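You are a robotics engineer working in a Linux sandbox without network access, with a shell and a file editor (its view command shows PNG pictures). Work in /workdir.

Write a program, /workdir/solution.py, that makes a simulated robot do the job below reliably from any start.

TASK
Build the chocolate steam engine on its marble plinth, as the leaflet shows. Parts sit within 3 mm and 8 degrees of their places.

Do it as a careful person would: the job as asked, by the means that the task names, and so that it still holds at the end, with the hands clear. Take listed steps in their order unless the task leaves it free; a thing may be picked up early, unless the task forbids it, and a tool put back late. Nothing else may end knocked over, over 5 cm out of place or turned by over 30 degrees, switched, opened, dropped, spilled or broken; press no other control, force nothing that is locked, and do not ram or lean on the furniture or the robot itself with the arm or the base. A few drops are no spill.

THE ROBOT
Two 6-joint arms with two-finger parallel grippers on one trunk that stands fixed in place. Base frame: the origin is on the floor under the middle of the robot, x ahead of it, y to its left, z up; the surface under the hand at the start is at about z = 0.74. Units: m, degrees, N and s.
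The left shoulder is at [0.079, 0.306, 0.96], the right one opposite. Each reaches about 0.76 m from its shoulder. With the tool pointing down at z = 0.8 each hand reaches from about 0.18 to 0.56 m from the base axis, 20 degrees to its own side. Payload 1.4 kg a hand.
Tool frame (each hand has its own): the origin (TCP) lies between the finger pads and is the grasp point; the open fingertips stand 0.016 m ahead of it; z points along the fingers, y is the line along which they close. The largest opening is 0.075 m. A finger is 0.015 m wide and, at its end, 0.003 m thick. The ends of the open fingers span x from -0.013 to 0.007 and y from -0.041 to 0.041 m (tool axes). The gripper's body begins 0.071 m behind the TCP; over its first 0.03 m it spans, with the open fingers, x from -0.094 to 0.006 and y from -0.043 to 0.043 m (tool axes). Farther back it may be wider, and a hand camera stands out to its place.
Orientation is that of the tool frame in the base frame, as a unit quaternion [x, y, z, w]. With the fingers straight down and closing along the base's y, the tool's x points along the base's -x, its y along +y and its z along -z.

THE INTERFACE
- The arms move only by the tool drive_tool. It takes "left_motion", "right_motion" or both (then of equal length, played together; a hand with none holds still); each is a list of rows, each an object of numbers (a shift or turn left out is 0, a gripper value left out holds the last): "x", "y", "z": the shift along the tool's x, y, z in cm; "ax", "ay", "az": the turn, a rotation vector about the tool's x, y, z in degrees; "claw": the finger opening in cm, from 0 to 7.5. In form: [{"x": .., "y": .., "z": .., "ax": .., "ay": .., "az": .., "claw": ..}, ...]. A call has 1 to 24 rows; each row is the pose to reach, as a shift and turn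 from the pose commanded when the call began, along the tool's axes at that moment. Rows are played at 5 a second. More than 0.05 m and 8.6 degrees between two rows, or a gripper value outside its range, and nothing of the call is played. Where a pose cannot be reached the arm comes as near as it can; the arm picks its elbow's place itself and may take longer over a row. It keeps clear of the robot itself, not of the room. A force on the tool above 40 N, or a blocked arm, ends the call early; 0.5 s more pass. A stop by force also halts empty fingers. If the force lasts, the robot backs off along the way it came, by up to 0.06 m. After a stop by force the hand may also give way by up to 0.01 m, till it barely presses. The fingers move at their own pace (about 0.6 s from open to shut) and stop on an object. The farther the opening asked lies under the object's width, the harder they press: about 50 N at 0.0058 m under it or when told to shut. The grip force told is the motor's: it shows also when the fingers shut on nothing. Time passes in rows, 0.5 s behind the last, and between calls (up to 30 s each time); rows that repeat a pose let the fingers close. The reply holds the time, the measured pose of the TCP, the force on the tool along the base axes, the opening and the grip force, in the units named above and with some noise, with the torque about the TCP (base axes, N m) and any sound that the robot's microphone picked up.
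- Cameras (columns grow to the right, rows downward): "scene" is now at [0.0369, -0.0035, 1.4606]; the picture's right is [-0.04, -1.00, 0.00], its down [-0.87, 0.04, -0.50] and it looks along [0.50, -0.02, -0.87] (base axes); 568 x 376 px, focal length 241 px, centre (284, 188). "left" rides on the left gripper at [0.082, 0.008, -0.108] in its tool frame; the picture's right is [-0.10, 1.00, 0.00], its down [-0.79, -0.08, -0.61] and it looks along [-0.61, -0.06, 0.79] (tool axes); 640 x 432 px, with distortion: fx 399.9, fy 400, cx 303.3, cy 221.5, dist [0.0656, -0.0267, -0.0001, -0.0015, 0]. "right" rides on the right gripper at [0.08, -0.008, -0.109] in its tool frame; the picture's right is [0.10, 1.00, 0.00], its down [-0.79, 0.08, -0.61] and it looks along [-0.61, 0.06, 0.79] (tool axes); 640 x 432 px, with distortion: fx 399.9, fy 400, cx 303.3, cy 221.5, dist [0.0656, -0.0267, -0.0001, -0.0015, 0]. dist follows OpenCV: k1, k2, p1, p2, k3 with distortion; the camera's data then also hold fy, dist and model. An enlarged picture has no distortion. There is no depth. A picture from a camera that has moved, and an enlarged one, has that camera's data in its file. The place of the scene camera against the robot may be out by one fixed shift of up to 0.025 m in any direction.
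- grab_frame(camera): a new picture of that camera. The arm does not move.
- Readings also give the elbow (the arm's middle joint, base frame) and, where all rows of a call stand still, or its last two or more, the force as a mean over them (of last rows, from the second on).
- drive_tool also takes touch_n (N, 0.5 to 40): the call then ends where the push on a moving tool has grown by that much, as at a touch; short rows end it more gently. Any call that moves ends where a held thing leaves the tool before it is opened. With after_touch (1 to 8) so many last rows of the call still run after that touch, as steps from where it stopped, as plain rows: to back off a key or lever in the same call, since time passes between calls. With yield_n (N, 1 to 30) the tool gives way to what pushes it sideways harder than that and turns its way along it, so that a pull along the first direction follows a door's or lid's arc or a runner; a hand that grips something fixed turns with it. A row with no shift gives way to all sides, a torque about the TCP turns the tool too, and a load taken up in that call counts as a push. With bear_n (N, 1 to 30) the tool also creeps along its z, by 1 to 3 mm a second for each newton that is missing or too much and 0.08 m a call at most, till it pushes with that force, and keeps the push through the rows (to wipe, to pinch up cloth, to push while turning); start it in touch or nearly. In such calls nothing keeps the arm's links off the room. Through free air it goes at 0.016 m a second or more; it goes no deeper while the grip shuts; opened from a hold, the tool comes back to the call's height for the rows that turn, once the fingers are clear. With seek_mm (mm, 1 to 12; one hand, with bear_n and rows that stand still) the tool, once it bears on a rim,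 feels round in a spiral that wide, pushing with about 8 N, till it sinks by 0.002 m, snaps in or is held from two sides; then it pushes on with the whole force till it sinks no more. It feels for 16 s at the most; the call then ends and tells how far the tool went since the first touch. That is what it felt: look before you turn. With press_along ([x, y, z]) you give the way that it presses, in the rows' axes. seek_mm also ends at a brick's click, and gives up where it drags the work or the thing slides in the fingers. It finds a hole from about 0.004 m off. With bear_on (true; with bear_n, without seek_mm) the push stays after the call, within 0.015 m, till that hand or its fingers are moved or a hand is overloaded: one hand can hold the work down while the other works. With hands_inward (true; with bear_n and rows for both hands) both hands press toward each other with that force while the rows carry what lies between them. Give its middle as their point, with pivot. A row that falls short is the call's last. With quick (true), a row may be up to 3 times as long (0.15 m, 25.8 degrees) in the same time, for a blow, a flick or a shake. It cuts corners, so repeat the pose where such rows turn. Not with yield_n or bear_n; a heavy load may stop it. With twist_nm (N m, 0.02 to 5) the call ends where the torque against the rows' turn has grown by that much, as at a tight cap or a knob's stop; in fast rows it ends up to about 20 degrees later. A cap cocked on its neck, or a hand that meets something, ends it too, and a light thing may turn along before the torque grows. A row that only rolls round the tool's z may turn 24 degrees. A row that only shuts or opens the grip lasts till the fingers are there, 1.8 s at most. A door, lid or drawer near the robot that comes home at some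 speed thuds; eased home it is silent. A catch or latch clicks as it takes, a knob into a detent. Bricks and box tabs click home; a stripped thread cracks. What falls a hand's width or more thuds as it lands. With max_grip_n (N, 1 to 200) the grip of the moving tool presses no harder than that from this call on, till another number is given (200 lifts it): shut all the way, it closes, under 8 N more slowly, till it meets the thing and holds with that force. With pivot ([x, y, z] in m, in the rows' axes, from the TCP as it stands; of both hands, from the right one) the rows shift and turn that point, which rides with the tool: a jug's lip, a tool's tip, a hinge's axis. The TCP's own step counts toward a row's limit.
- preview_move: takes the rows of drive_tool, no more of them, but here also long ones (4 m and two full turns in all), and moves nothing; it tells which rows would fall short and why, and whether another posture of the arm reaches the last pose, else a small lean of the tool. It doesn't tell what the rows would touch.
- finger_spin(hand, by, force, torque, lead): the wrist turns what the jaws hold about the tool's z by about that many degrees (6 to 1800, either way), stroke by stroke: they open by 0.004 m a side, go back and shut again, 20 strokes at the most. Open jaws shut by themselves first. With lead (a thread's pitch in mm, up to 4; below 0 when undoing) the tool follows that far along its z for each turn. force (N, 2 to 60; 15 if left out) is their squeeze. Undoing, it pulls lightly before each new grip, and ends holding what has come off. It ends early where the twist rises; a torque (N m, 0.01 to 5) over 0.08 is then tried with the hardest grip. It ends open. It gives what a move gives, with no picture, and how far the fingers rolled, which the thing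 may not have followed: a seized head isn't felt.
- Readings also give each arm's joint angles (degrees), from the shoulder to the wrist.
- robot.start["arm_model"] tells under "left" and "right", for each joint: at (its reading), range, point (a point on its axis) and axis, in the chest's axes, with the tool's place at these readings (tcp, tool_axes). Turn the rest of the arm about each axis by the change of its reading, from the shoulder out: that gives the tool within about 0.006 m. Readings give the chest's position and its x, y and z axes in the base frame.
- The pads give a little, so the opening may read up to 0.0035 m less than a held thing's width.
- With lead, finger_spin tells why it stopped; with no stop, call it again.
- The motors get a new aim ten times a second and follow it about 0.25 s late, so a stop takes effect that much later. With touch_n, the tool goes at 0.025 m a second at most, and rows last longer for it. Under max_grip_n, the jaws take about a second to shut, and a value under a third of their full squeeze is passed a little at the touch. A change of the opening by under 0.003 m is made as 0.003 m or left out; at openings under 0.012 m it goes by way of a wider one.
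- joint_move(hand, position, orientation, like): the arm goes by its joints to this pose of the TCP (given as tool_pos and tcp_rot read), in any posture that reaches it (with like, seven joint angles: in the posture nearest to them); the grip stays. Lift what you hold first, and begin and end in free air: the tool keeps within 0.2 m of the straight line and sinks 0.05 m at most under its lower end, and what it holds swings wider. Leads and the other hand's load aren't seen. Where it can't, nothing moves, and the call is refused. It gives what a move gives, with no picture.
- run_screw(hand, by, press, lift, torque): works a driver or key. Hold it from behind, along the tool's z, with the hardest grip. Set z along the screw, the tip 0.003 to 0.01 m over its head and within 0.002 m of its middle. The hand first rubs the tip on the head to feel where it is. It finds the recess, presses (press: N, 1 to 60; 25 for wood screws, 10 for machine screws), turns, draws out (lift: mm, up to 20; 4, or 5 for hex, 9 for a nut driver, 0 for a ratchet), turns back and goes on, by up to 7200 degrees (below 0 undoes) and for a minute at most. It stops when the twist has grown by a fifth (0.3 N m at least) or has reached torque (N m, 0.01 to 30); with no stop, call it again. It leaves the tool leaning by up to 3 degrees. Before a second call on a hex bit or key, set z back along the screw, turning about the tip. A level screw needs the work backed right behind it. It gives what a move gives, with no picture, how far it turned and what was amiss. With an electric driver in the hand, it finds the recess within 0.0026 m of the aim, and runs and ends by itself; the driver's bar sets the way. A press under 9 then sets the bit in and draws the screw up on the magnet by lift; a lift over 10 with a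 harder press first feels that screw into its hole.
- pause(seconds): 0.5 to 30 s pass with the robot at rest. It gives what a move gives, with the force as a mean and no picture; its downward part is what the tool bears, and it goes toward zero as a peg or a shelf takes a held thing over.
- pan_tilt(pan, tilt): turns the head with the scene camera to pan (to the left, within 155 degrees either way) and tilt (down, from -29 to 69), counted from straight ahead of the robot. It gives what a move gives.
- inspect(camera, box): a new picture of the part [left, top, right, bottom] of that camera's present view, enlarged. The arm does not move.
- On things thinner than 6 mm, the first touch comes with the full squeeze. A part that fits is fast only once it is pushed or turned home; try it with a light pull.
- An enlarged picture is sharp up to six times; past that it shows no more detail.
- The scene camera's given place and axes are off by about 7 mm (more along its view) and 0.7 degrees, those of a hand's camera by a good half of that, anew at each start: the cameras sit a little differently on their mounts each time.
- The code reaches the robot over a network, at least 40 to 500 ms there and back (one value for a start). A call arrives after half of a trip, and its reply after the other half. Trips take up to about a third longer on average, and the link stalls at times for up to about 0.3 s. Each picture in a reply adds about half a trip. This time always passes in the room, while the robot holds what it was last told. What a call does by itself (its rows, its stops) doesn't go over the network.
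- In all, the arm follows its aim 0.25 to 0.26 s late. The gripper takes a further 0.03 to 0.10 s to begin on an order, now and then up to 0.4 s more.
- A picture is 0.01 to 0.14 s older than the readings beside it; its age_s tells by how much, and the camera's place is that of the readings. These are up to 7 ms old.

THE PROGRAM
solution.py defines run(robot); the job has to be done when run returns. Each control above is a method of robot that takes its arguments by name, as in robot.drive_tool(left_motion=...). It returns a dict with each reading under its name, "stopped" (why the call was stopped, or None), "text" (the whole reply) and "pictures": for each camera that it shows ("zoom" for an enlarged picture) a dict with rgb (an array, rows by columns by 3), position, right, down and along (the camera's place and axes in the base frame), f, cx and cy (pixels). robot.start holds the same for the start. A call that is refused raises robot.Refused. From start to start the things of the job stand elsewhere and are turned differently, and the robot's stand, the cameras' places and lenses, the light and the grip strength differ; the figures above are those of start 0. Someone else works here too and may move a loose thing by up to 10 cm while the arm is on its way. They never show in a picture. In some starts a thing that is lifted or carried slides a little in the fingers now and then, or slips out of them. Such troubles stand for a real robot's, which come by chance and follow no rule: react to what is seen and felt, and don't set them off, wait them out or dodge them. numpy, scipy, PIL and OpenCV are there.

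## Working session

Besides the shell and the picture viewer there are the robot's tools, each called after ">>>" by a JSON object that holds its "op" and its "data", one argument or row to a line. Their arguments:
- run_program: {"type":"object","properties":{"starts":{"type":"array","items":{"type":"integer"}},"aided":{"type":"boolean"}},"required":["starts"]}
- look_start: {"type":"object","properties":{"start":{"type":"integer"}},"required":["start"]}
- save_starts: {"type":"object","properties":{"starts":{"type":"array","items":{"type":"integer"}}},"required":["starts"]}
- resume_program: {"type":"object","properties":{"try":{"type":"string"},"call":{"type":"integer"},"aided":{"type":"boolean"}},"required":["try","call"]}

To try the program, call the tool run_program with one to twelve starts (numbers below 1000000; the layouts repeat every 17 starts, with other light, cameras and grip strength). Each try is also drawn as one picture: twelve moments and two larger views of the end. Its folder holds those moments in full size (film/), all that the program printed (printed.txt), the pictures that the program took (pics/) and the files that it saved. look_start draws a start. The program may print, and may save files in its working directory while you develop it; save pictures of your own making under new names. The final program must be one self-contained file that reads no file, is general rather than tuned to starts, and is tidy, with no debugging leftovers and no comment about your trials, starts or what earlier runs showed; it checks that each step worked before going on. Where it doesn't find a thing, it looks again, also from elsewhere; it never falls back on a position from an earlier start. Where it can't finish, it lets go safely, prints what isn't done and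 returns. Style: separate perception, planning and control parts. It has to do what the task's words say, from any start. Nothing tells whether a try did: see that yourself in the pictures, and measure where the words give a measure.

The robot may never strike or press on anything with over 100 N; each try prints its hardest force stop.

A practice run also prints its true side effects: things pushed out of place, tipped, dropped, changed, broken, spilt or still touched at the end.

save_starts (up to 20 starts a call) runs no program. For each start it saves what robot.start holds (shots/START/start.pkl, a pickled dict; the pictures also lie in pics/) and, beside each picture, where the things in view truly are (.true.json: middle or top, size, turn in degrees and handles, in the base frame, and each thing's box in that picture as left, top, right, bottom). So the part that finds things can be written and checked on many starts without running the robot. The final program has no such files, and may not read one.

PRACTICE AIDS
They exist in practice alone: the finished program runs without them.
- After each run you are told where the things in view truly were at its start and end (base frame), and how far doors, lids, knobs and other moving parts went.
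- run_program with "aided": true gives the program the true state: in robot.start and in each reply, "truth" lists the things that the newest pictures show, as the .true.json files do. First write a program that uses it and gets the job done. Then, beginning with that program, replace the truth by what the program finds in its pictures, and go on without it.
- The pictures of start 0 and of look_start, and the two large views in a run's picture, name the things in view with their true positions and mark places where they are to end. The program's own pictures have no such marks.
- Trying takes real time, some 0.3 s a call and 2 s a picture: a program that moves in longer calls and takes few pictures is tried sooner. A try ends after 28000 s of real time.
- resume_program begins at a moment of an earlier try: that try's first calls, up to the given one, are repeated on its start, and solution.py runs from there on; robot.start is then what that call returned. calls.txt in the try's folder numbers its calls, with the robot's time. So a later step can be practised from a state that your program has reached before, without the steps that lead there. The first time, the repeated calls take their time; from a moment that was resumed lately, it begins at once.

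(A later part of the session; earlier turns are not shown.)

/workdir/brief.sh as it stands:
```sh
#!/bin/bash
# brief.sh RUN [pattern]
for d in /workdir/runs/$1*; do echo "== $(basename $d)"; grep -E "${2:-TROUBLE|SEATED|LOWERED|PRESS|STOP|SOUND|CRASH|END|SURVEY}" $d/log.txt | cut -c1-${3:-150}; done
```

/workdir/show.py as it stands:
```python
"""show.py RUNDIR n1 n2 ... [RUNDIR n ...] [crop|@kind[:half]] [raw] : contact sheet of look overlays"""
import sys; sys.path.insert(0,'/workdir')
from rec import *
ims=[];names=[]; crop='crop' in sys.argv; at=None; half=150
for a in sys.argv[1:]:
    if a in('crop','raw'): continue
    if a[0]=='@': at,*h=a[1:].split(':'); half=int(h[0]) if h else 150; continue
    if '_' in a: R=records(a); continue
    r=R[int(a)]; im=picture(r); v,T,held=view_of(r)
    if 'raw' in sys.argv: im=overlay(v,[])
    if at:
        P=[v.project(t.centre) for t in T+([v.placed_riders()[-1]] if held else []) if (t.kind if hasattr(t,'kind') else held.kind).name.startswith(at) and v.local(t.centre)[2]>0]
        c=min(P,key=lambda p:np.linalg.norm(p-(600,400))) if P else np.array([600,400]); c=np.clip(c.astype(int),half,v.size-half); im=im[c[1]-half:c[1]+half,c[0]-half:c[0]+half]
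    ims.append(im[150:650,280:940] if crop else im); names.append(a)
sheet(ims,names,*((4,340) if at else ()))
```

View /workdir/tmp/b.png

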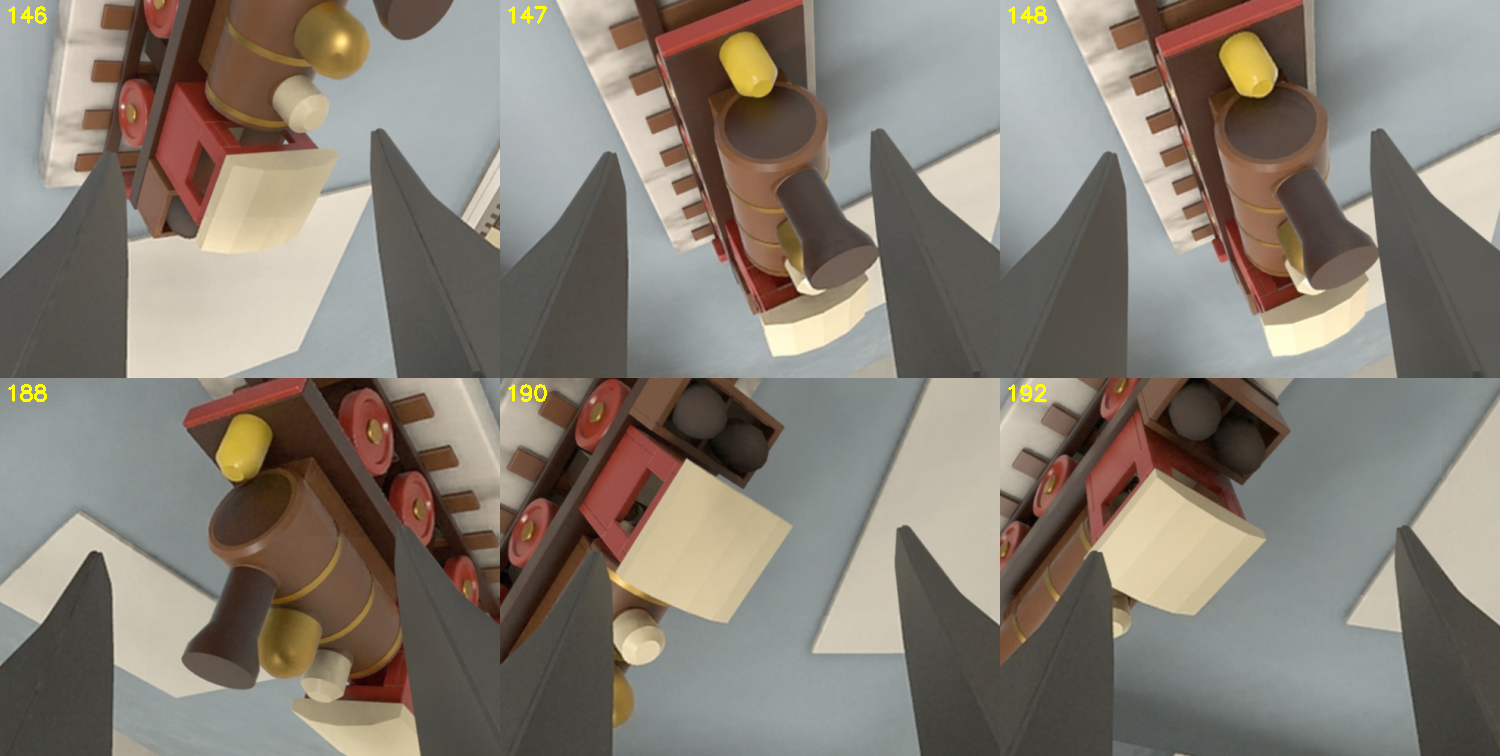

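>>> {"op": "run_program", "data": {
  "starts": [118,119,120,121,122,123,124,125]
}}

```text
start 118: the program ran to its end; ended at 3067 s after 2120 calls; force stops 0; side effects: none; picture: runs/060_start118/film.png
truly, at the start (base frame, m): marble track plinth middle [0.54, 0.028, 0.774], turned 175.0 degrees; chocolate wheelset middle [0.592, 0.103, 0.757], turned 68.0 degrees; chocolate wheelset middle [0.34, 0.289, 0.757], turned -155.0 degrees; chocolate wheelset middle [0.387, 0.392, 0.757], turned -94.0 degrees; chocolate footplate middle [0.572, 0.361, 0.755], turned 86.0 degrees; chocolate boiler middle [0.714, 0.345, 0.773], turned 166.0 degrees; chocolate funnel middle [0.708, -0.287, 0.751], turned 103.0 degrees; steam dome middle [0.742, -0.31, 0.751], turned 152.0 degrees; sand dome middle [0.557, -0.459, 0.748], turned 11.0 degrees; chocolate lamp middle [0.348, -0.295, 0.75], turned 129.0 degrees; chocolate cab middle [0.433, -0.41, 0.773], turned -57.0 degrees; cab roof middle [0.792, 0.232, 0.749], turned 16.0 degrees; coal bunker middle [0.553, -0.383, 0.758], turned -69.0 degrees; coal truffle middle [0.549, -0.238, 0.758], turned -30.0 degrees; coal truffle middle [0.432, -0.099, 0.752], turned -75.0 degrees
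truly, at the end (base frame, m): marble track plinth middle [0.515, 0.055, 0.774], turned 151.0 degrees; chocolate wheelset middle [0.563, 0.027, 0.782], turned -29.0 degrees; chocolate wheelset middle [0.467, 0.082, 0.782], turned 151.0 degrees; chocolate wheelset middle [0.523, 0.05, 0.782], turned 151.0 degrees; chocolate footplate middle [0.519, 0.052, 0.81], turned 151.0 degrees; chocolate boiler middle [0.546, 0.037, 0.838], turned 151.0 degrees; chocolate funnel middle [0.709, -0.287, 0.751], turned 104.0 degrees; steam dome middle [0.742, -0.31, 0.751], turned 152.0 degrees; sand dome middle [0.557, -0.459, 0.748], turned 11.0 degrees; chocolate lamp middle [0.518, -0.341, 0.756], turned 125.0 degrees; chocolate cab middle [0.481, 0.073, 0.838], turned -29.0 degrees; cab roof middle [0.792, 0.232, 0.749], turned 16.0 degrees; coal bunker middle [0.446, 0.093, 0.822], turned -29.0 degrees; coal truffle middle [0.549, -0.239, 0.758], turned -30.0 degrees; coal truffle middle [0.432, -0.099, 0.752], turned -75.0 degrees
Trouble: the lamp doesn't get any nearer to its place.
Trouble: the lamp doesn't get any nearer to its place.
Trouble: the lamp doesn't get any nearer to its place.
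Trouble: the lamp doesn't get any nearer to its place.
Trouble: the lamp doesn't get any nearer to its place.
Trouble: the lamp doesn't get any nearer to its place.
Trouble: the lamp doesn't get any nearer to its place.
Trouble: the lamp doesn't get any nearer to its place.
Trouble: the lamp doesn't get any nearer to its place.
Trouble: the lamp doesn't get any nearer to its place.
Trouble: the lamp doesn't get any nearer to its place.
Trouble: the lamp doesn't get any nearer to its place.
Trouble: the lamp doesn't get any nearer to its place.
Trouble: the lamp doesn't get any nearer to its place.
Trouble: the lamp doesn't get any nearer to its place.
Trouble: the lamp doesn't get any nearer to its place.
Trouble: the lamp doesn't get any nearer to its place.
Trouble: the lamp doesn't get any nearer to its place.
Trouble: the lamp doesn't get any nearer to its place.
Trouble: the lamp doesn't get any nearer to its place.
Trouble: the lamp doesn't get any nearer to its place.
Trouble: the lamp doesn't get any nearer to its place.
Trouble: the lamp doesn't get any nearer to its place.
Trouble: the lamp doesn't get any nearer to its place.
Not in place: lamp, funnel, steam dome, sand dome, truffle, truffle, roof.

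start 119: the program ran to its end; ended at 1758 s after 1232 calls; force stops 1, the hardest at 40 N; side effects: loco funnel on the floor; loco cab is still touched; picture: runs/060_start119/film.png
truly, at the start (base frame, m): marble track plinth middle [0.492, -0.061, 0.774], turned -99.0 degrees; chocolate wheelset middle [0.56, 0.29, 0.763], turned -113.0 degrees; chocolate wheelset middle [0.287, 0.057, 0.757], turned -167.0 degrees; chocolate wheelset middle [0.332, 0.334, 0.757], turned -22.0 degrees; chocolate footplate middle [0.678, 0.377, 0.755], turned -7.0 degrees; chocolate boiler middle [0.669, 0.073, 0.768], turned 153.0 degrees; chocolate funnel middle [0.646, -0.517, 0.758], turned -164.0 degrees; steam dome middle [0.605, -0.163, 0.751], turned 129.0 degrees; sand dome middle [0.703, -0.018, 0.748], turned -11.0 degrees; chocolate lamp middle [0.379, -0.262, 0.75], turned 96.0 degrees; chocolate cab middle [0.572, -0.379, 0.774], turned 86.0 degrees; cab roof middle [0.675, 0.283, 0.755], turned 143.0 degrees; coal bunker middle [0.513, -0.453, 0.758], turned -93.0 degrees; coal truffle middle [0.346, -0.347, 0.752], turned 6.0 degrees; coal truffle middle [0.464, -0.35, 0.758], turned -68.0 degrees; parts board middle [0.578, 0.271, 0.745], turned -88.0 degrees
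truly, at the end (base frame, m): marble track plinth middle [0.492, -0.061, 0.774], turned -99.0 degrees; chocolate wheelset middle [0.5, -0.005, 0.782], turned -99.0 degrees; chocolate wheelset middle [0.483, -0.116, 0.782], turned -99.0 degrees; chocolate wheelset middle [0.494, -0.053, 0.782], turned 81.0 degrees; chocolate footplate middle [0.493, -0.057, 0.81], turned -99.0 degrees; chocolate boiler middle [0.355, 0.045, 0.759], turned -144.0 degrees; steam dome middle [0.605, -0.163, 0.751], turned 129.0 degrees; chocolate lamp middle [0.507, 0.032, 0.82], turned -87.0 degrees; chocolate cab middle [0.225, -0.423, 1.12], turned 140.0 degrees; cab roof middle [0.675, 0.283, 0.755], turned 143.0 degrees; coal bunker middle [0.479, -0.139, 0.822], turned 81.0 degrees; coal truffle middle [0.346, -0.347, 0.752], turned 6.0 degrees; coal truffle middle [0.464, -0.344, 0.758], turned -69.0 degrees
Trouble: the lamp is not where it was.
Trouble: the lamp is not where it was.
Trouble: the lamp is not where it was.
Trouble: the lamp is not where it was.
Trouble: the lamp is not where it was.
Trouble: the lamp is not where it was.
Trouble: the lamp is not where it was.
Trouble: the lamp is not where it was.
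Trouble: the lamp is not where it was.
Trouble: the lamp is not where it was.
Trouble: the lamp is not where it was.
Trouble: the lamp is not where it was.
Trouble: the lamp is not where it was.
Trouble: the right arm was stopped: stopped in row 20 (right hand): the force on the tool passed its limit at 40 N (the readings are from after the stop); the commanded pose is now the measured one.
Trouble: the lamp is not where it was.
Trouble: the lamp is not where it was.
Trouble: the lamp is not where it was.
Trouble: there is no way to take the funnel to its place.
Trouble: the funnel is not where it was.
Trouble: the engine is not where it was.
Trouble: the boiler doesn't sit in its place.
Trouble: the cab doesn't sit in its place.
Trouble: the lamp doesn't sit in its place.
Trouble: the lamp is not where it was.
Not in place: boiler, cab, lamp, funnel, steam dome, sand dome, truffle, truffle, roof.

start 120: the program ran to its end; ended at 1444 s after 913 calls; force stops 0; side effects: none; picture: runs/060_start120/film.png
truly, at the start (base frame, m): marble track plinth middle [0.356, 0.115, 0.774], turned -1.0 degrees; chocolate wheelset middle [0.293, 0.236, 0.757], turned -53.0 degrees; chocolate wheelset middle [0.375, 0.222, 0.757], turned 154.0 degrees; chocolate wheelset middle [0.333, 0.342, 0.757], turned -168.0 degrees; chocolate footplate middle [0.521, 0.305, 0.755], turned 84.0 degrees; chocolate boiler middle [0.754, 0.358, 0.768], turned 57.0 degrees; chocolate funnel middle [0.657, -0.43, 0.758], turned -17.0 degrees; steam dome middle [0.719, -0.282, 0.751], turned 16.0 degrees; sand dome middle [0.611, -0.151, 0.754], turned -103.0 degrees; chocolate lamp middle [0.314, -0.147, 0.75], turned 13.0 degrees; chocolate cab middle [0.622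, 0.036, 0.768], turned 172.0 degrees; cab roof middle [0.548, 0.478, 0.755], turned -106.0 degrees; coal bunker middle [0.402, -0.166, 0.756], turned -61.0 degrees; coal truffle middle [0.535, 0.114, 0.752], turned 116.0 degrees; coal truffle middle [0.36, -0.078, 0.752], turned -12.0 degrees; parts board middle [0.54, -0.231, 0.743], turned -92.0 degrees
truly, at the end (base frame, m): marble track plinth middle [0.357, 0.115, 0.774], turned -1.0 degrees; chocolate wheelset middle [0.348, 0.115, 0.782], turned -1.0 degrees; chocolate wheelset middle [0.302, 0.116, 0.782], turned 179.0 degrees; chocolate wheelset middle [0.412, 0.114, 0.782], turned 179.0 degrees; chocolate footplate middle [0.352, 0.115, 0.81], turned -1.0 degrees; chocolate boiler middle [0.323, 0.116, 0.838], turned -1.0 degrees; chocolate funnel middle [0.291, 0.117, 0.876], turned 43.0 degrees; steam dome middle [0.321, 0.116, 0.869], turned 149.0 degrees; sand dome middle [0.349, 0.116, 0.866], turned -47.0 degrees; chocolate lamp middle [0.263, 0.117, 0.82], turned -159.0 degrees; chocolate cab middle [0.394, 0.115, 0.838], turned 179.0 degrees; cab roof middle [0.394, 0.115, 0.869], turned 179.0 degrees; coal bunker middle [0.435, 0.114, 0.822], turned -1.0 degrees; coal truffle middle [0.434, 0.126, 0.835], turned 87.0 degrees; coal truffle middle [0.434, 0.102, 0.835], turned -46.0 degrees
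The engine is built.

start 121: the program ran to its end; ended at 4071 s after 2593 calls; force stops 0; side effects: none; picture: runs/060_start121/film.png
truly, at the start (base frame, m): marble track plinth middle [0.478, 0.095, 0.774], turned 92.0 degrees; chocolate wheelset middle [0.498, 0.376, 0.763], turned 31.0 degrees; chocolate wheelset middle [0.596, 0.446, 0.763], turned -179.0 degrees; chocolate wheelset middle [0.345, 0.466, 0.757], turned 163.0 degrees; chocolate footplate middle [0.76, 0.412, 0.754], turned -171.0 degrees; chocolate boiler middle [0.387, 0.284, 0.768], turned 93.0 degrees; chocolate funnel middle [0.531, -0.181, 0.764], turned -173.0 degrees; steam dome middle [0.535, -0.42, 0.751], turned -57.0 degrees; sand dome middle [0.493, -0.07, 0.754], turned 54.0 degrees; chocolate lamp middle [0.515, -0.328, 0.756], turned -120.0 degrees; chocolate cab middle [0.46, -0.153, 0.771], turned 115.0 degrees; cab roof middle [0.638, 0.517, 0.755], turned -94.0 degrees; coal bunker middle [0.753, -0.148, 0.756], turned -117.0 degrees; coal truffle middle [0.769, -0.295, 0.752], turned 161.0 degrees; parts board middle [0.608, -0.194, 0.743], turned -89.0 degrees; parts board middle [0.603, 0.398, 0.745], turned -90.0 degrees
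truly, at the end (base frame, m): marble track plinth middle [0.478, 0.095, 0.774], turned 92.0 degrees; chocolate wheelset middle [0.478, 0.086, 0.782], turned -87.0 degrees; chocolate wheelset middle [0.475, 0.151, 0.782], turned 93.0 degrees; chocolate wheelset middle [0.479, 0.039, 0.782], turned 92.0 degrees; chocolate footplate middle [0.478, 0.092, 0.81], turned 91.0 degrees; chocolate boiler middle [0.479, 0.061, 0.838], turned 92.0 degrees; chocolate funnel middle [0.48, 0.028, 0.876], turned 174.0 degrees; steam dome middle [0.479, 0.059, 0.869], turned 36.0 degrees; sand dome middle [0.477, 0.088, 0.866], turned 27.0 degrees; chocolate cab middle [0.478, 0.134, 0.838], turned 91.0 degrees; cab roof middle [0.479, 0.134, 0.869], turned -89.0 degrees; coal bunker middle [0.476, 0.174, 0.822], turned -89.0 degrees; coal truffle middle [0.463, 0.174, 0.835], turned 166.0 degrees; coal truffle middle [0.487, 0.175, 0.835], turned -79.0 degrees
Trouble: the right arm was stopped: stopped in row 2 (right hand): the held thing left the tool; the commanded pose is now the measured one.
Trouble: the left arm was stopped: stopped in row 2 (left hand): the held thing left the tool; the commanded pose is now the measured one.
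Trouble: the truffle is nowhere to be seen.
Trouble: the truffle is nowhere to be seen.
Trouble: the truffle is nowhere to be seen.
Trouble: the truffle is nowhere to be seen.
Trouble: the truffle is nowhere to be seen.
Trouble: the right arm was stopped: stopped in row 2 (left hand): the held thing left the tool; the commanded pose is now the measured one.
Trouble: the right arm was stopped: stopped in row 1 (left hand): the held thing left the tool; the commanded pose is now the measured one.
Trouble: the right arm was stopped: stopped in row 2 (left hand): the held thing left the tool; the commanded pose is now the measured one.
Trouble: the left arm was stopped: stopped in row 2 (left hand): the held thing left the tool; the commanded pose is now the measured one.
Trouble: the truffle is nowhere to be seen.
Trouble: the truffle is nowhere to be seen.
Trouble: the left arm was stopped: stopped in row 9 (left hand): the held thing left the tool; the commanded pose is now the measured one.
The engine is built.

start 122: the program ran to its end; ended at 6018 s after 3906 calls; force stops 0; side effects: loco coal1 is still touched; picture: runs/060_start122/film.png
truly, at the start (base frame, m): marble track plinth middle [0.401, 0.135, 0.774], turned 7.0 degrees; chocolate wheelset middle [0.489, 0.493, 0.763], turned 154.0 degrees; chocolate wheelset middle [0.485, 0.263, 0.76], turned 144.0 degrees; chocolate wheelset middle [0.684, 0.2, 0.757], turned -56.0 degrees; chocolate footplate middle [0.58, 0.399, 0.755], turned -90.0 degrees; chocolate boiler middle [0.687, 0.098, 0.768], turned 169.0 degrees; chocolate funnel middle [0.353, 0.023, 0.758], turned -106.0 degrees; steam dome middle [0.592, -0.097, 0.757], turned 77.0 degrees; sand dome middle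 [0.552, -0.016, 0.748], turned -136.0 degrees; chocolate cab middle [0.585, 0.085, 0.768], turned -46.0 degrees; cab roof middle [0.52, 0.577, 0.749], turned 123.0 degrees; coal bunker middle [0.492, -0.089, 0.756], turned -171.0 degrees; coal truffle middle [0.508, 0.018, 0.752], turned 10.0 degrees; coal truffle middle [0.555, -0.184, 0.758], turned -164.0 degrees; parts board middle [0.574, -0.225, 0.743], turned -78.0 degrees; parts board middle [0.58, 0.395, 0.745], turned -90.0 degrees
truly, at the end (base frame, m): marble track plinth middle [0.401, 0.135, 0.774], turned 7.0 degrees; chocolate wheelset middle [0.394, 0.133, 0.782], turned -173.0 degrees; chocolate footplate middle [0.397, 0.134, 0.81], turned 7.0 degrees; chocolate boiler middle [0.366, 0.13, 0.838], turned 7.0 degrees; chocolate funnel middle [0.334, 0.126, 0.876], turned -98.0 degrees; steam dome middle [0.364, 0.13, 0.869], turned -125.0 degrees; sand dome middle [0.393, 0.133, 0.866], turned -99.0 degrees; chocolate lamp middle [0.308, 0.123, 0.82], turned -48.0 degrees; chocolate cab middle [0.439, 0.14, 0.838], turned 8.0 degrees; cab roof middle [0.52, 0.577, 0.749], turned 123.0 degrees; coal bunker middle [0.479, 0.145, 0.822], turned -173.0 degrees; coal truffle middle [0.477, 0.156, 0.835], turned -163.0 degrees; coal truffle middle [0.213, 0.418, 1.136], turned -165.0 degrees
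Trouble: the left arm was stopped: stopped in row 2 (left hand): the held thing left the tool; the commanded pose is now the measured one.
Trouble: the truffle is nowhere to be seen.
Trouble: the truffle is nowhere to be seen.
Trouble: the truffle is nowhere to be seen.
Trouble: the truffle is nowhere to be seen.
Trouble: the truffle is nowhere to be seen.
Trouble: the truffle is nowhere to be seen.
Trouble: the truffle is nowhere to be seen.
Trouble: the truffle is nowhere to be seen.
Trouble: the truffle is nowhere to be seen.
Trouble: the truffle is nowhere to be seen.
Trouble: the truffle is nowhere to be seen.
Trouble: the truffle is nowhere to be seen.
Trouble: the truffle is nowhere to be seen.
Trouble: the truffle is nowhere to be seen.
Trouble: the truffle is nowhere to be seen.
Trouble: the truffle is nowhere to be seen.
Trouble: the truffle is nowhere to be seen.
Trouble: the truffle is nowhere to be seen.
Trouble: the truffle is nowhere to be seen.
Trouble: the truffle is nowhere to be seen.
Trouble: the truffle is nowhere to be seen.
Trouble: the truffle is nowhere to be seen.
Trouble: the truffle is nowhere to be seen.
Not in place: truffle, roof.

start 123: the program ran to its end; ended at 2045 s after 1226 calls; force stops 0; side effects: none; picture: runs/060_start123/film.png
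truly, at the start (base frame, m): marble track plinth middle [0.641, 0.089, 0.774], turned 89.0 degrees; chocolate wheelset middle [0.499, 0.217, 0.757], turned 42.0 degrees; chocolate wheelset middle [0.537, 0.122, 0.757], turned -152.0 degrees; chocolate wheelset middle [0.328, 0.295, 0.757], turned -167.0 degrees; chocolate footplate middle [0.701, 0.398, 0.755], turned -15.0 degrees; chocolate boiler middle [0.35, 0.119, 0.768], turned -125.0 degrees; chocolate funnel middle [0.466, -0.253, 0.764], turned -95.0 degrees; steam dome middle [0.459, -0.152, 0.757], turned 118.0 degrees; sand dome middle [0.594, -0.092, 0.754], turned 176.0 degrees; chocolate lamp middle [0.418, -0.211, 0.75], turned 103.0 degrees; chocolate cab middle [0.514, -0.348, 0.774], turned 106.0 degrees; cab roof middle [0.66, 0.521, 0.755], turned 147.0 degrees; coal bunker middle [0.739, -0.251, 0.755], turned 114.0 degrees; coal truffle middle [0.499, 0.178, 0.752], turned -170.0 degrees; coal truffle middle [0.549, -0.253, 0.758], turned 42.0 degrees; parts board middle [0.588, -0.22, 0.743], turned -85.0 degrees
truly, at the end (base frame, m): marble track plinth middle [0.62, 0.075, 0.774], turned 66.0 degrees; chocolate wheelset middle [0.642, 0.127, 0.782], turned 66.0 degrees; chocolate wheelset middle [0.599, 0.024, 0.782], turned -114.0 degrees; chocolate wheelset middle [0.617, 0.068, 0.782], turned -114.0 degrees; chocolate footplate middle [0.618, 0.071, 0.81], turned 66.0 degrees; chocolate boiler middle [0.606, 0.043, 0.838], turned 66.0 degrees; chocolate funnel middle [0.593, 0.014, 0.876], turned -72.0 degrees; steam dome middle [0.605, 0.041, 0.869], turned 126.0 degrees; chocolate cab middle [0.636, 0.11, 0.838], turned 66.0 degrees; cab roof middle [0.637, 0.11, 0.869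], turned 67.0 degrees; coal bunker middle [0.652, 0.148, 0.822], turned 66.0 degrees; coal truffle middle [0.64, 0.155, 0.835], turned 57.0 degrees; coal truffle middle [0.661, 0.143, 0.835], turned -121.0 degrees
Trouble: the left arm doesn't get where it should.
The engine is built.

start 124: the program ran to its end; ended at 1260 s after 988 calls; force stops 0; side effects: none; picture: runs/060_start124/film.png
truly, at the start (base frame, m): marble track plinth middle [0.497, -0.054, 0.774], turned -92.0 degrees; chocolate wheelset middle [0.337, 0.015, 0.757], turned -161.0 degrees; chocolate wheelset middle [0.417, 0.128, 0.76], turned -81.0 degrees; chocolate wheelset middle [0.36, 0.334, 0.763], turned -173.0 degrees; chocolate footplate middle [0.607, 0.436, 0.754], turned -8.0 degrees; chocolate boiler middle [0.639, 0.309, 0.772], turned 146.0 degrees; chocolate funnel middle [0.401, -0.391, 0.764], turned 41.0 degrees; steam dome middle [0.385, -0.052, 0.751], turned 143.0 degrees; sand dome middle [0.459, -0.256, 0.754], turned 17.0 degrees; chocolate lamp middle [0.528, -0.268, 0.756], turned -126.0 degrees; chocolate cab middle [0.637, -0.141, 0.768], turned -92.0 degrees; cab roof middle [0.613, 0.044, 0.749], turned -8.0 degrees; coal bunker middle [0.596, -0.353, 0.758], turned 33.0 degrees; coal truffle middle [0.54, -0.471, 0.758], turned -77.0 degrees; coal truffle middle [0.549, -0.525, 0.758], turned 173.0 degrees; parts board middle [0.469, -0.381, 0.743], turned -108.0 degrees
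truly, at the end (base frame, m): marble track plinth middle [0.497, -0.054, 0.774], turned -92.0 degrees; chocolate wheelset middle [0.495, -0.109, 0.782], turned -92.0 degrees; chocolate wheelset middle [0.499, 0.001, 0.782], turned -93.0 degrees; chocolate wheelset middle [0.498, -0.046, 0.782], turned 87.0 degrees; chocolate footplate middle [0.497, -0.05, 0.81], turned -93.0 degrees; chocolate boiler middle [0.499, -0.02, 0.838], turned -93.0 degrees; chocolate funnel middle [0.5, 0.012, 0.876], turned 53.0 degrees; steam dome middle [0.498, -0.018, 0.869], turned -145.0 degrees; sand dome middle [0.498, -0.046, 0.866], turned -17.0 degrees; chocolate lamp middle [0.502, 0.04, 0.82], turned 157.0 degrees; chocolate cab middle [0.495, -0.093, 0.838], turned -92.0 degrees; cab roof middle [0.494, -0.093, 0.869], turned -92.0 degrees; coal bunker middle [0.494, -0.133, 0.822], turned 87.0 degrees; coal truffle middle [0.481, -0.13, 0.835], turned 116.0 degrees; coal truffle middle [0.505, -0.132, 0.835], turned -11.0 degrees
Trouble: the left arm doesn't get where it should.
The engine is built.

start 125: the program ran to its end; ended at 1473 s after 923 calls; force stops 0; side effects: none; picture: runs/060_start125/film.png
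truly, at the start (base frame, m): marble track plinth middle [0.472, 0.061, 0.774], turned -6.0 degrees; chocolate wheelset middle [0.294, 0.486, 0.757], turned -156.0 degrees; chocolate wheelset middle [0.483, 0.19, 0.76], turned -170.0 degrees; chocolate wheelset middle [0.355, 0.205, 0.757], turned 105.0 degrees; chocolate footplate middle [0.53, 0.349, 0.755], turned -90.0 degrees; chocolate boiler middle [0.388, 0.337, 0.772], turned 110.0 degrees; chocolate funnel middle [0.623, -0.223, 0.764], turned -159.0 degrees; steam dome middle [0.427, -0.407, 0.751], turned 54.0 degrees; sand dome middle [0.448, -0.354, 0.749], turned -169.0 degrees; chocolate lamp middle [0.415, -0.209, 0.756], turned 80.0 degrees; chocolate cab middle [0.549, -0.047, 0.773], turned -76.0 degrees; cab roof middle [0.717, 0.47, 0.749], turned -118.0 degrees; coal bunker middle [0.491, -0.258, 0.758], turned -164.0 degrees; coal truffle middle [0.521, -0.125, 0.758], turned -60.0 degrees; coal truffle middle [0.535, -0.376, 0.752], turned -14.0 degrees; parts board middle [0.539, -0.193, 0.743], turned -85.0 degrees
truly, at the end (base frame, m): marble track plinth middle [0.472, 0.061, 0.774], turned -6.0 degrees; chocolate wheelset middle [0.528, 0.056, 0.782], turned 173.0 degrees; chocolate wheelset middle [0.417, 0.067, 0.782], turned 174.0 degrees; chocolate wheelset middle [0.464, 0.062, 0.782], turned 174.0 degrees; chocolate footplate middle [0.467, 0.062, 0.81], turned -6.0 degrees; chocolate boiler middle [0.437, 0.065, 0.838], turned -5.0 degrees; chocolate funnel middle [0.405, 0.068, 0.876], turned -150.0 degrees; steam dome middle [0.435, 0.066, 0.869], turned 78.0 degrees; sand dome middle [0.463, 0.062, 0.866], turned -21.0 degrees; chocolate lamp middle [0.378, 0.07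, 0.82], turned -90.0 degrees; chocolate cab middle [0.51, 0.058, 0.838], turned 174.0 degrees; cab roof middle [0.509, 0.059, 0.869], turned 174.0 degrees; coal bunker middle [0.55, 0.053, 0.822], turned -6.0 degrees; coal truffle middle [0.551, 0.067, 0.835], turned 36.0 degrees; coal truffle middle [0.548, 0.041, 0.835], turned 69.0 degrees
Trouble: the fingers have not closed squarely on the roof.
The engine is built.
```

```bash
cd /workdir; ./brief.sh 060 "TROUBLE|CRASH|STOP|SOUND|END|SLIDE|GAPCH|DRIFTS|LOOKINTO" 130
```

```text
== 060_start118
[  46] SLIDE plinth left cost 12.4 w28 (514,47,791) 15v yaw177
[ 905] TROUBLE the lamp doesn't get any nearer to its place
[ 961] TROUBLE the lamp doesn't get any nearer to its place
[1015] TROUBLE the lamp doesn't get any nearer to its place
[1066] TROUBLE the lamp doesn't get any nearer to its place
[1116] TROUBLE the lamp doesn't get any nearer to its place
[1166] TROUBLE the lamp doesn't get any nearer to its place
[1216] TROUBLE the lamp doesn't get any nearer to its place
[1267] TROUBLE the lamp doesn't get any nearer to its place
[1317] TROUBLE the lamp doesn't get any nearer to its place
[1370] TROUBLE the lamp doesn't get any nearer to its place
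[1423] TROUBLE the lamp doesn't get any nearer to its place
[1479] TROUBLE the lamp doesn't get any nearer to its place
[1531] TROUBLE the lamp doesn't get any nearer to its place
[1585] TROUBLE the lamp doesn't get any nearer to its place
[1640] TROUBLE the lamp doesn't get any nearer to its place
[1690] TROUBLE the lamp doesn't get any nearer to its place
[1746] TROUBLE the lamp doesn't get any nearer to its place
[1798] TROUBLE the lamp doesn't get any nearer to its place
[1851] TROUBLE the lamp doesn't get any nearer to its place
[1909] TROUBLE the lamp doesn't get any nearer to its place
[1959] TROUBLE the lamp doesn't get any nearer to its place
[2015] TROUBLE the lamp doesn't get any nearer to its place
[2069] TROUBLE the lamp doesn't get any nearer to its place
[2119] TROUBLE the lamp doesn't get any nearer to its place
[2120] DRIFTS whe 1.4 whe 0.7 whe 0.5 foo 0.3 boi 1.3 bun 1.1 cab 1.2
[2120] END open ['lamp', 'funnel', 'steam dome', 'sand dome', 'truffle', 'truffle', 'roof'] cpu 620
== 060_start119
[ 462] TROUBLE the lamp is not where it was
[ 483] TROUBLE the lamp is not where it was
[ 504] TROUBLE the lamp is not where it was
[ 525] TROUBLE the lamp is not where it was
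[ 546] TROUBLE the lamp is not where it was
[ 567] TROUBLE the lamp is not where it was
[ 589] TROUBLE the lamp is not where it was
[ 611] TROUBLE the lamp is not where it was
[ 632] TROUBLE the lamp is not where it was
[ 653] TROUBLE the lamp is not where it was
[ 674] TROUBLE the lamp is not where it was
[ 695] TROUBLE the lamp is not where it was
[ 716] TROUBLE the lamp is not where it was
[ 727] STOP stopped in row 20 (right hand): the force on the tool passed its limit at 40 N (the readings are from after the stop);
[ 727] TROUBLE the right arm was stopped: stopped in row 20 (right hand): the force on the tool passed its limit at 40 N (the read
[ 750] TROUBLE the lamp is not where it was
[ 774] TROUBLE the lamp is not where it was
[ 796] TROUBLE the lamp is not where it was
[ 982] TROUBLE there is no way to take the funnel to its place
[1038] SOUND heard: thud, thud, thud
[1050] TROUBLE the funnel is not where it was
[1068] TROUBLE the engine is not where it was
[1093] TROUBLE the boiler doesn't sit in its place
[1119] TROUBLE the cab doesn't sit in its place
[1169] LOOKINTO boiler False
[1186] TROUBLE the lamp doesn't sit in its place
[1231] TROUBLE the lamp is not where it was
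[1232] DRIFTS whe 0.7 whe 0.4 whe 1.3 foo 0.1 bun 1.3
[1232] END open ['boiler', 'cab', 'lamp', 'funnel', 'steam dome', 'sand dome', 'truffle', 'truffle', 'roof'] cpu 254
== 060_start120
[ 644] GAPCHANGE drive_tool 17.1 17.5 9.2
[ 795] SLIDE truffle left cost 9.0 w20+10 (430,108,851) 5v yaw133
[ 913] DRIFTS whe 1.1 whe 0.5 whe 0.5 foo 0.7 boi 0.8 bun 0.8 cab 1.1 lam 1.5 fun 1.3 ste 1.1 san 0.7 tru 1.7 tru 1.3 roo 1.6
[ 913] END open [] cpu 137
== 060_start121
[ 402] GAPCHANGE drive_tool 33.1 31.7 11.3
[ 545] SLIDE lamp right cost 3.5 w16+10 (490,7,832) 15v yaw106
[ 791] STOP stopped in row 2 (right hand): the held thing left the tool; the commanded pose is now the measured one []
[ 791] TROUBLE the right arm was stopped: stopped in row 2 (right hand): the held thing left the tool; the commanded pose is now t
[ 829] LOOKINTO truffle False
[ 836] LOOKINTO truffle False
[1047] SLIDE truffle left cost 6.3 w20+10 (474,182,852) 1v yaw-89
[1316] STOP stopped in row 2 (left hand): the held thing left the tool; the commanded pose is now the measured one []
[1316] TROUBLE the left arm was stopped: stopped in row 2 (left hand): the held thing left the tool; the commanded pose is now the
[1353] LOOKINTO truffle False
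[1429] LOOKINTO truffle False
[1429] TROUBLE the truffle is nowhere to be seen
[1468] LOOKINTO truffle False
[1550] LOOKINTO truffle False
[1550] TROUBLE the truffle is nowhere to be seen
[1589] LOOKINTO truffle False
[1677] LOOKINTO truffle False
[1677] TROUBLE the truffle is nowhere to be seen
[1716] LOOKINTO truffle False
[1800] LOOKINTO truffle False
[1800] TROUBLE the truffle is nowhere to be seen
[1839] LOOKINTO truffle False
[1925] LOOKINTO truffle False
[1925] TROUBLE the truffle is nowhere to be seen
[1964] LOOKINTO truffle False
[2040] STOP stopped in row 2 (left hand): the held thing left the tool; the commanded pose is now the measured one []
[2040] TROUBLE the right arm was stopped: stopped in row 2 (left hand): the held thing left the tool; the commanded pose is now th
[2041] STOP stopped in row 1 (left hand): the held thing left the tool; the commanded pose is now the measured one []
[2041] TROUBLE the right arm was stopped: stopped in row 1 (left hand): the held thing left the tool; the commanded pose is now th
[2042] STOP stopped in row 2 (left hand): the held thing left the tool; the commanded pose is now the measured one []
[2042] TROUBLE the right arm was stopped: stopped in row 2 (left hand): the held thing left the tool; the commanded pose is now th
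[2061] STOP stopped in row 2 (left hand): the held thing left the tool; the commanded pose is now the measured one []
[2061] TROUBLE the left arm was stopped: stopped in row 2 (left hand): the held thing left the tool; the commanded pose is now the
[2104] LOOKINTO truffle False
[2180] LOOKINTO truffle False
[2180] TROUBLE the truffle is nowhere to be seen
[2219] LOOKINTO truffle False
[2303] LOOKINTO truffle False
[2303] TROUBLE the truffle is nowhere to be seen
[2342] LOOKINTO truffle False
[2347] STOP stopped in row 9 (left hand): the held thing left the tool; the commanded pose is now the measured one []
[2347] SOUND heard: thud
[2347] TROUBLE the left arm was stopped: stopped in row 9 (left hand): the held thing left the tool; the commanded pose is now the
[2520] SLIDE boiler right cost 7.3 w42+10 (488,37,844) 30v yaw-88
[2593] DRIFTS whe 1.2 whe 0.5 whe 0.9 foo 1.2 boi 1.5 bun 1.5 cab 1.5 lam 1.7 fun 0.9 ste 1.0 san 1.4 tru 1.1 tru 1.0 roo 2.0
[2593] END open [] cpu 636
== 060_start122
[ 830] STOP stopped in row 2 (left hand): the held thing left the tool; the commanded pose is now the measured one []
[ 830] TROUBLE the left arm was stopped: stopped in row 2 (left hand): the held thing left the tool; the commanded pose is now the
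[ 871] LOOKINTO truffle False
[ 951] LOOKINTO truffle False
[ 951] TROUBLE the truffle is nowhere to be seen
[ 989] LOOKINTO truffle False
[1088] LOOKINTO truffle False
[1088] TROUBLE the truffle is nowhere to be seen
[1126] LOOKINTO truffle False
[1223] LOOKINTO truffle False
[1223] TROUBLE the truffle is nowhere to be seen
[1261] LOOKINTO truffle False
[1359] LOOKINTO truffle False
[1359] TROUBLE the truffle is nowhere to be seen
[1397] LOOKINTO truffle False
[1494] LOOKINTO truffle False
[1494] TROUBLE the truffle is nowhere to be seen
[1532] LOOKINTO truffle False
[1630] LOOKINTO truffle False
[1630] TROUBLE the truffle is nowhere to be seen
[1668] LOOKINTO truffle False
[1766] LOOKINTO truffle False
[1766] TROUBLE the truffle is nowhere to be seen
[1804] LOOKINTO truffle False
[1902] LOOKINTO truffle False
[1902] TROUBLE the truffle is nowhere to be seen
[1940] LOOKINTO truffle False
[2039] LOOKINTO truffle False
[2039] TROUBLE the truffle is nowhere to be seen
[2077] LOOKINTO truffle False
[2174] LOOKINTO truffle False
[2174] TROUBLE the truffle is nowhere to be seen
[2212] LOOKINTO truffle False
[2303] LOOKINTO truffle False
[2303] TROUBLE the truffle is nowhere to be seen
[2341] LOOKINTO truffle False
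[2437] LOOKINTO truffle False
[2437] TROUBLE the truffle is nowhere to be seen
[2475] LOOKINTO truffle False
[2573] LOOKINTO truffle False
[2573] TROUBLE the truffle is nowhere to be seen
[2611] LOOKINTO truffle False
[2707] LOOKINTO truffle False
[2707] TROUBLE the truffle is nowhere to be seen
[2745] LOOKINTO truffle False
[2837] LOOKINTO truffle False
[2837] TROUBLE the truffle is nowhere to be seen
[2875] LOOKINTO truffle False
[2972] LOOKINTO truffle False
[2972] TROUBLE the truffle is nowhere to be seen
[3010] LOOKINTO truffle False
[3108] LOOKINTO truffle False
[3108] TROUBLE the truffle is nowhere to be seen
[3146] LOOKINTO truffle False
[3237] LOOKINTO truffle False
[3237] TROUBLE the truffle is nowhere to be seen
[3275] LOOKINTO truffle False
[3368] LOOKINTO truffle False
[3368] TROUBLE the truffle is nowhere to be seen
[3406] LOOKINTO truffle False
[3498] LOOKINTO truffle False
[3498] TROUBLE the truffle is nowhere to be seen
[3536] LOOKINTO truffle False
[3635] LOOKINTO truffle False
[3635] TROUBLE the truffle is nowhere to be seen
[3673] LOOKINTO truffle False
[3769] LOOKINTO truffle False
[3769] TROUBLE the truffle is nowhere to be seen
[3807] LOOKINTO truffle False
[3905] LOOKINTO truffle False
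[3905] TROUBLE the truffle is nowhere to be seen
[3906] DRIFTS whe 0.6 whe 0.5 whe 0.7 foo 1.0 boi 1.0 bun 1.1 cab 0.9 lam 0.9 fun 1.8 ste 1.0 san 1.0 tru 1.3
[3906] END open ['truffle', 'roof'] cpu 1064
== 060_start123
[  47] SLIDE plinth left cost 28.1 w16 (656,114,796) 45v yaw179
[ 449] GAPCHANGE drive_tool 32.8 32.3 12.9
[ 595] TROUBLE the left arm doesn't get where it should
[ 983] SLIDE truffle None
[1100] SLIDE truffle None
[1184] SLIDE truffle None
[1226] DRIFTS whe 0.5 whe 0.8 whe 1.2 foo 0.6 boi 1.1 bun 1.3 cab 0.7 lam 0.9 fun 1.2 ste 1.0 san 1.7 tru 1.9 tru 3.9 roo 0.6
[1226] END open [] cpu 204
== 060_start124
[ 286] TROUBLE the left arm doesn't get where it should
[ 988] DRIFTS whe 1.2 whe 0.3 whe 0.6 foo 0.5 boi 0.5 bun 0.6 cab 0.7 lam 1.2 fun 0.5 ste 0.9 san 0.8 tru 1.6 tru 2.1 roo 1.8
[ 988] END open [] cpu 124
== 060_start125
[ 636] GAPCHANGE drive_tool 18.9 18.5 2.6
[ 809] TROUBLE the fingers have not closed squarely on the roof
[ 923] DRIFTS whe 0.9 whe 0.8 whe 0.9 foo 0.6 boi 1.0 bun 0.6 cab 0.8 lam 0.8 fun 0.8 ste 1.3 san 1.8 tru 1.3 tru 1.1 roo 1.6
[ 923] END open [] cpu 145
```

```bash
cd /workdir && ls && wc -l src/*.py && cat L.sh brief.sh S.sh
```

```text
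L.sh
S.sh
adjust.py
brief.sh
build.py
colfit.py
dev.py
dimfit.py
dims.json
dry.sh
ed.py
endviews.sh
exp
finger.json
grid.py
lib.py
models0.py
mont.py
old
pics
rec.py
runs
shots
show.py
sim.py
solution.py
src
start0
tmp
    89 src/10_geometry.py
    77 src/20_kinematics.py
   170 src/30_solids.py
   298 src/40_catalogue.py
   189 src/50_pictures.py
   190 src/52_fitting.py
   222 src/54_finding.py
   397 src/56_scene.py
   392 src/60_grasping.py
   100 src/62_paths.py
    72 src/64_sliding.py
   301 src/70_control.py
   637 src/80_task.py
  3134 total
L () 
{ 
    awk -F'[][]' -v a=$2 -v b=$3 '$2+0>=a && $2+0<=b' runs/$1/log.txt | cut -c1-140 | grep -E "${4:-look|LOWER|SEAT|PLAN|CLOSE}";
    echo
}
#!/bin/bash
# brief.sh RUN [pattern]
for d in /workdir/runs/$1*; do echo "== $(basename $d)"; grep -E "${2:-TROUBLE|SEATED|LOWERED|PRESS|STOP|SOUND|CRASH|END|SURVEY}" $d/log.txt | cut -c1-${3:-150}; done
#!/bin/bash
# S.sh OUT RUN n n ... : contact sheet
o=$1; shift; cd /workdir; rm -f tmp/a.png tmp/$o.png
python3 -c "import sys; sys.argv=['x']+'$*'.split(); exec(open('show.py').read())" && [ $o != a ] && mv tmp/a.png tmp/$o.png
```

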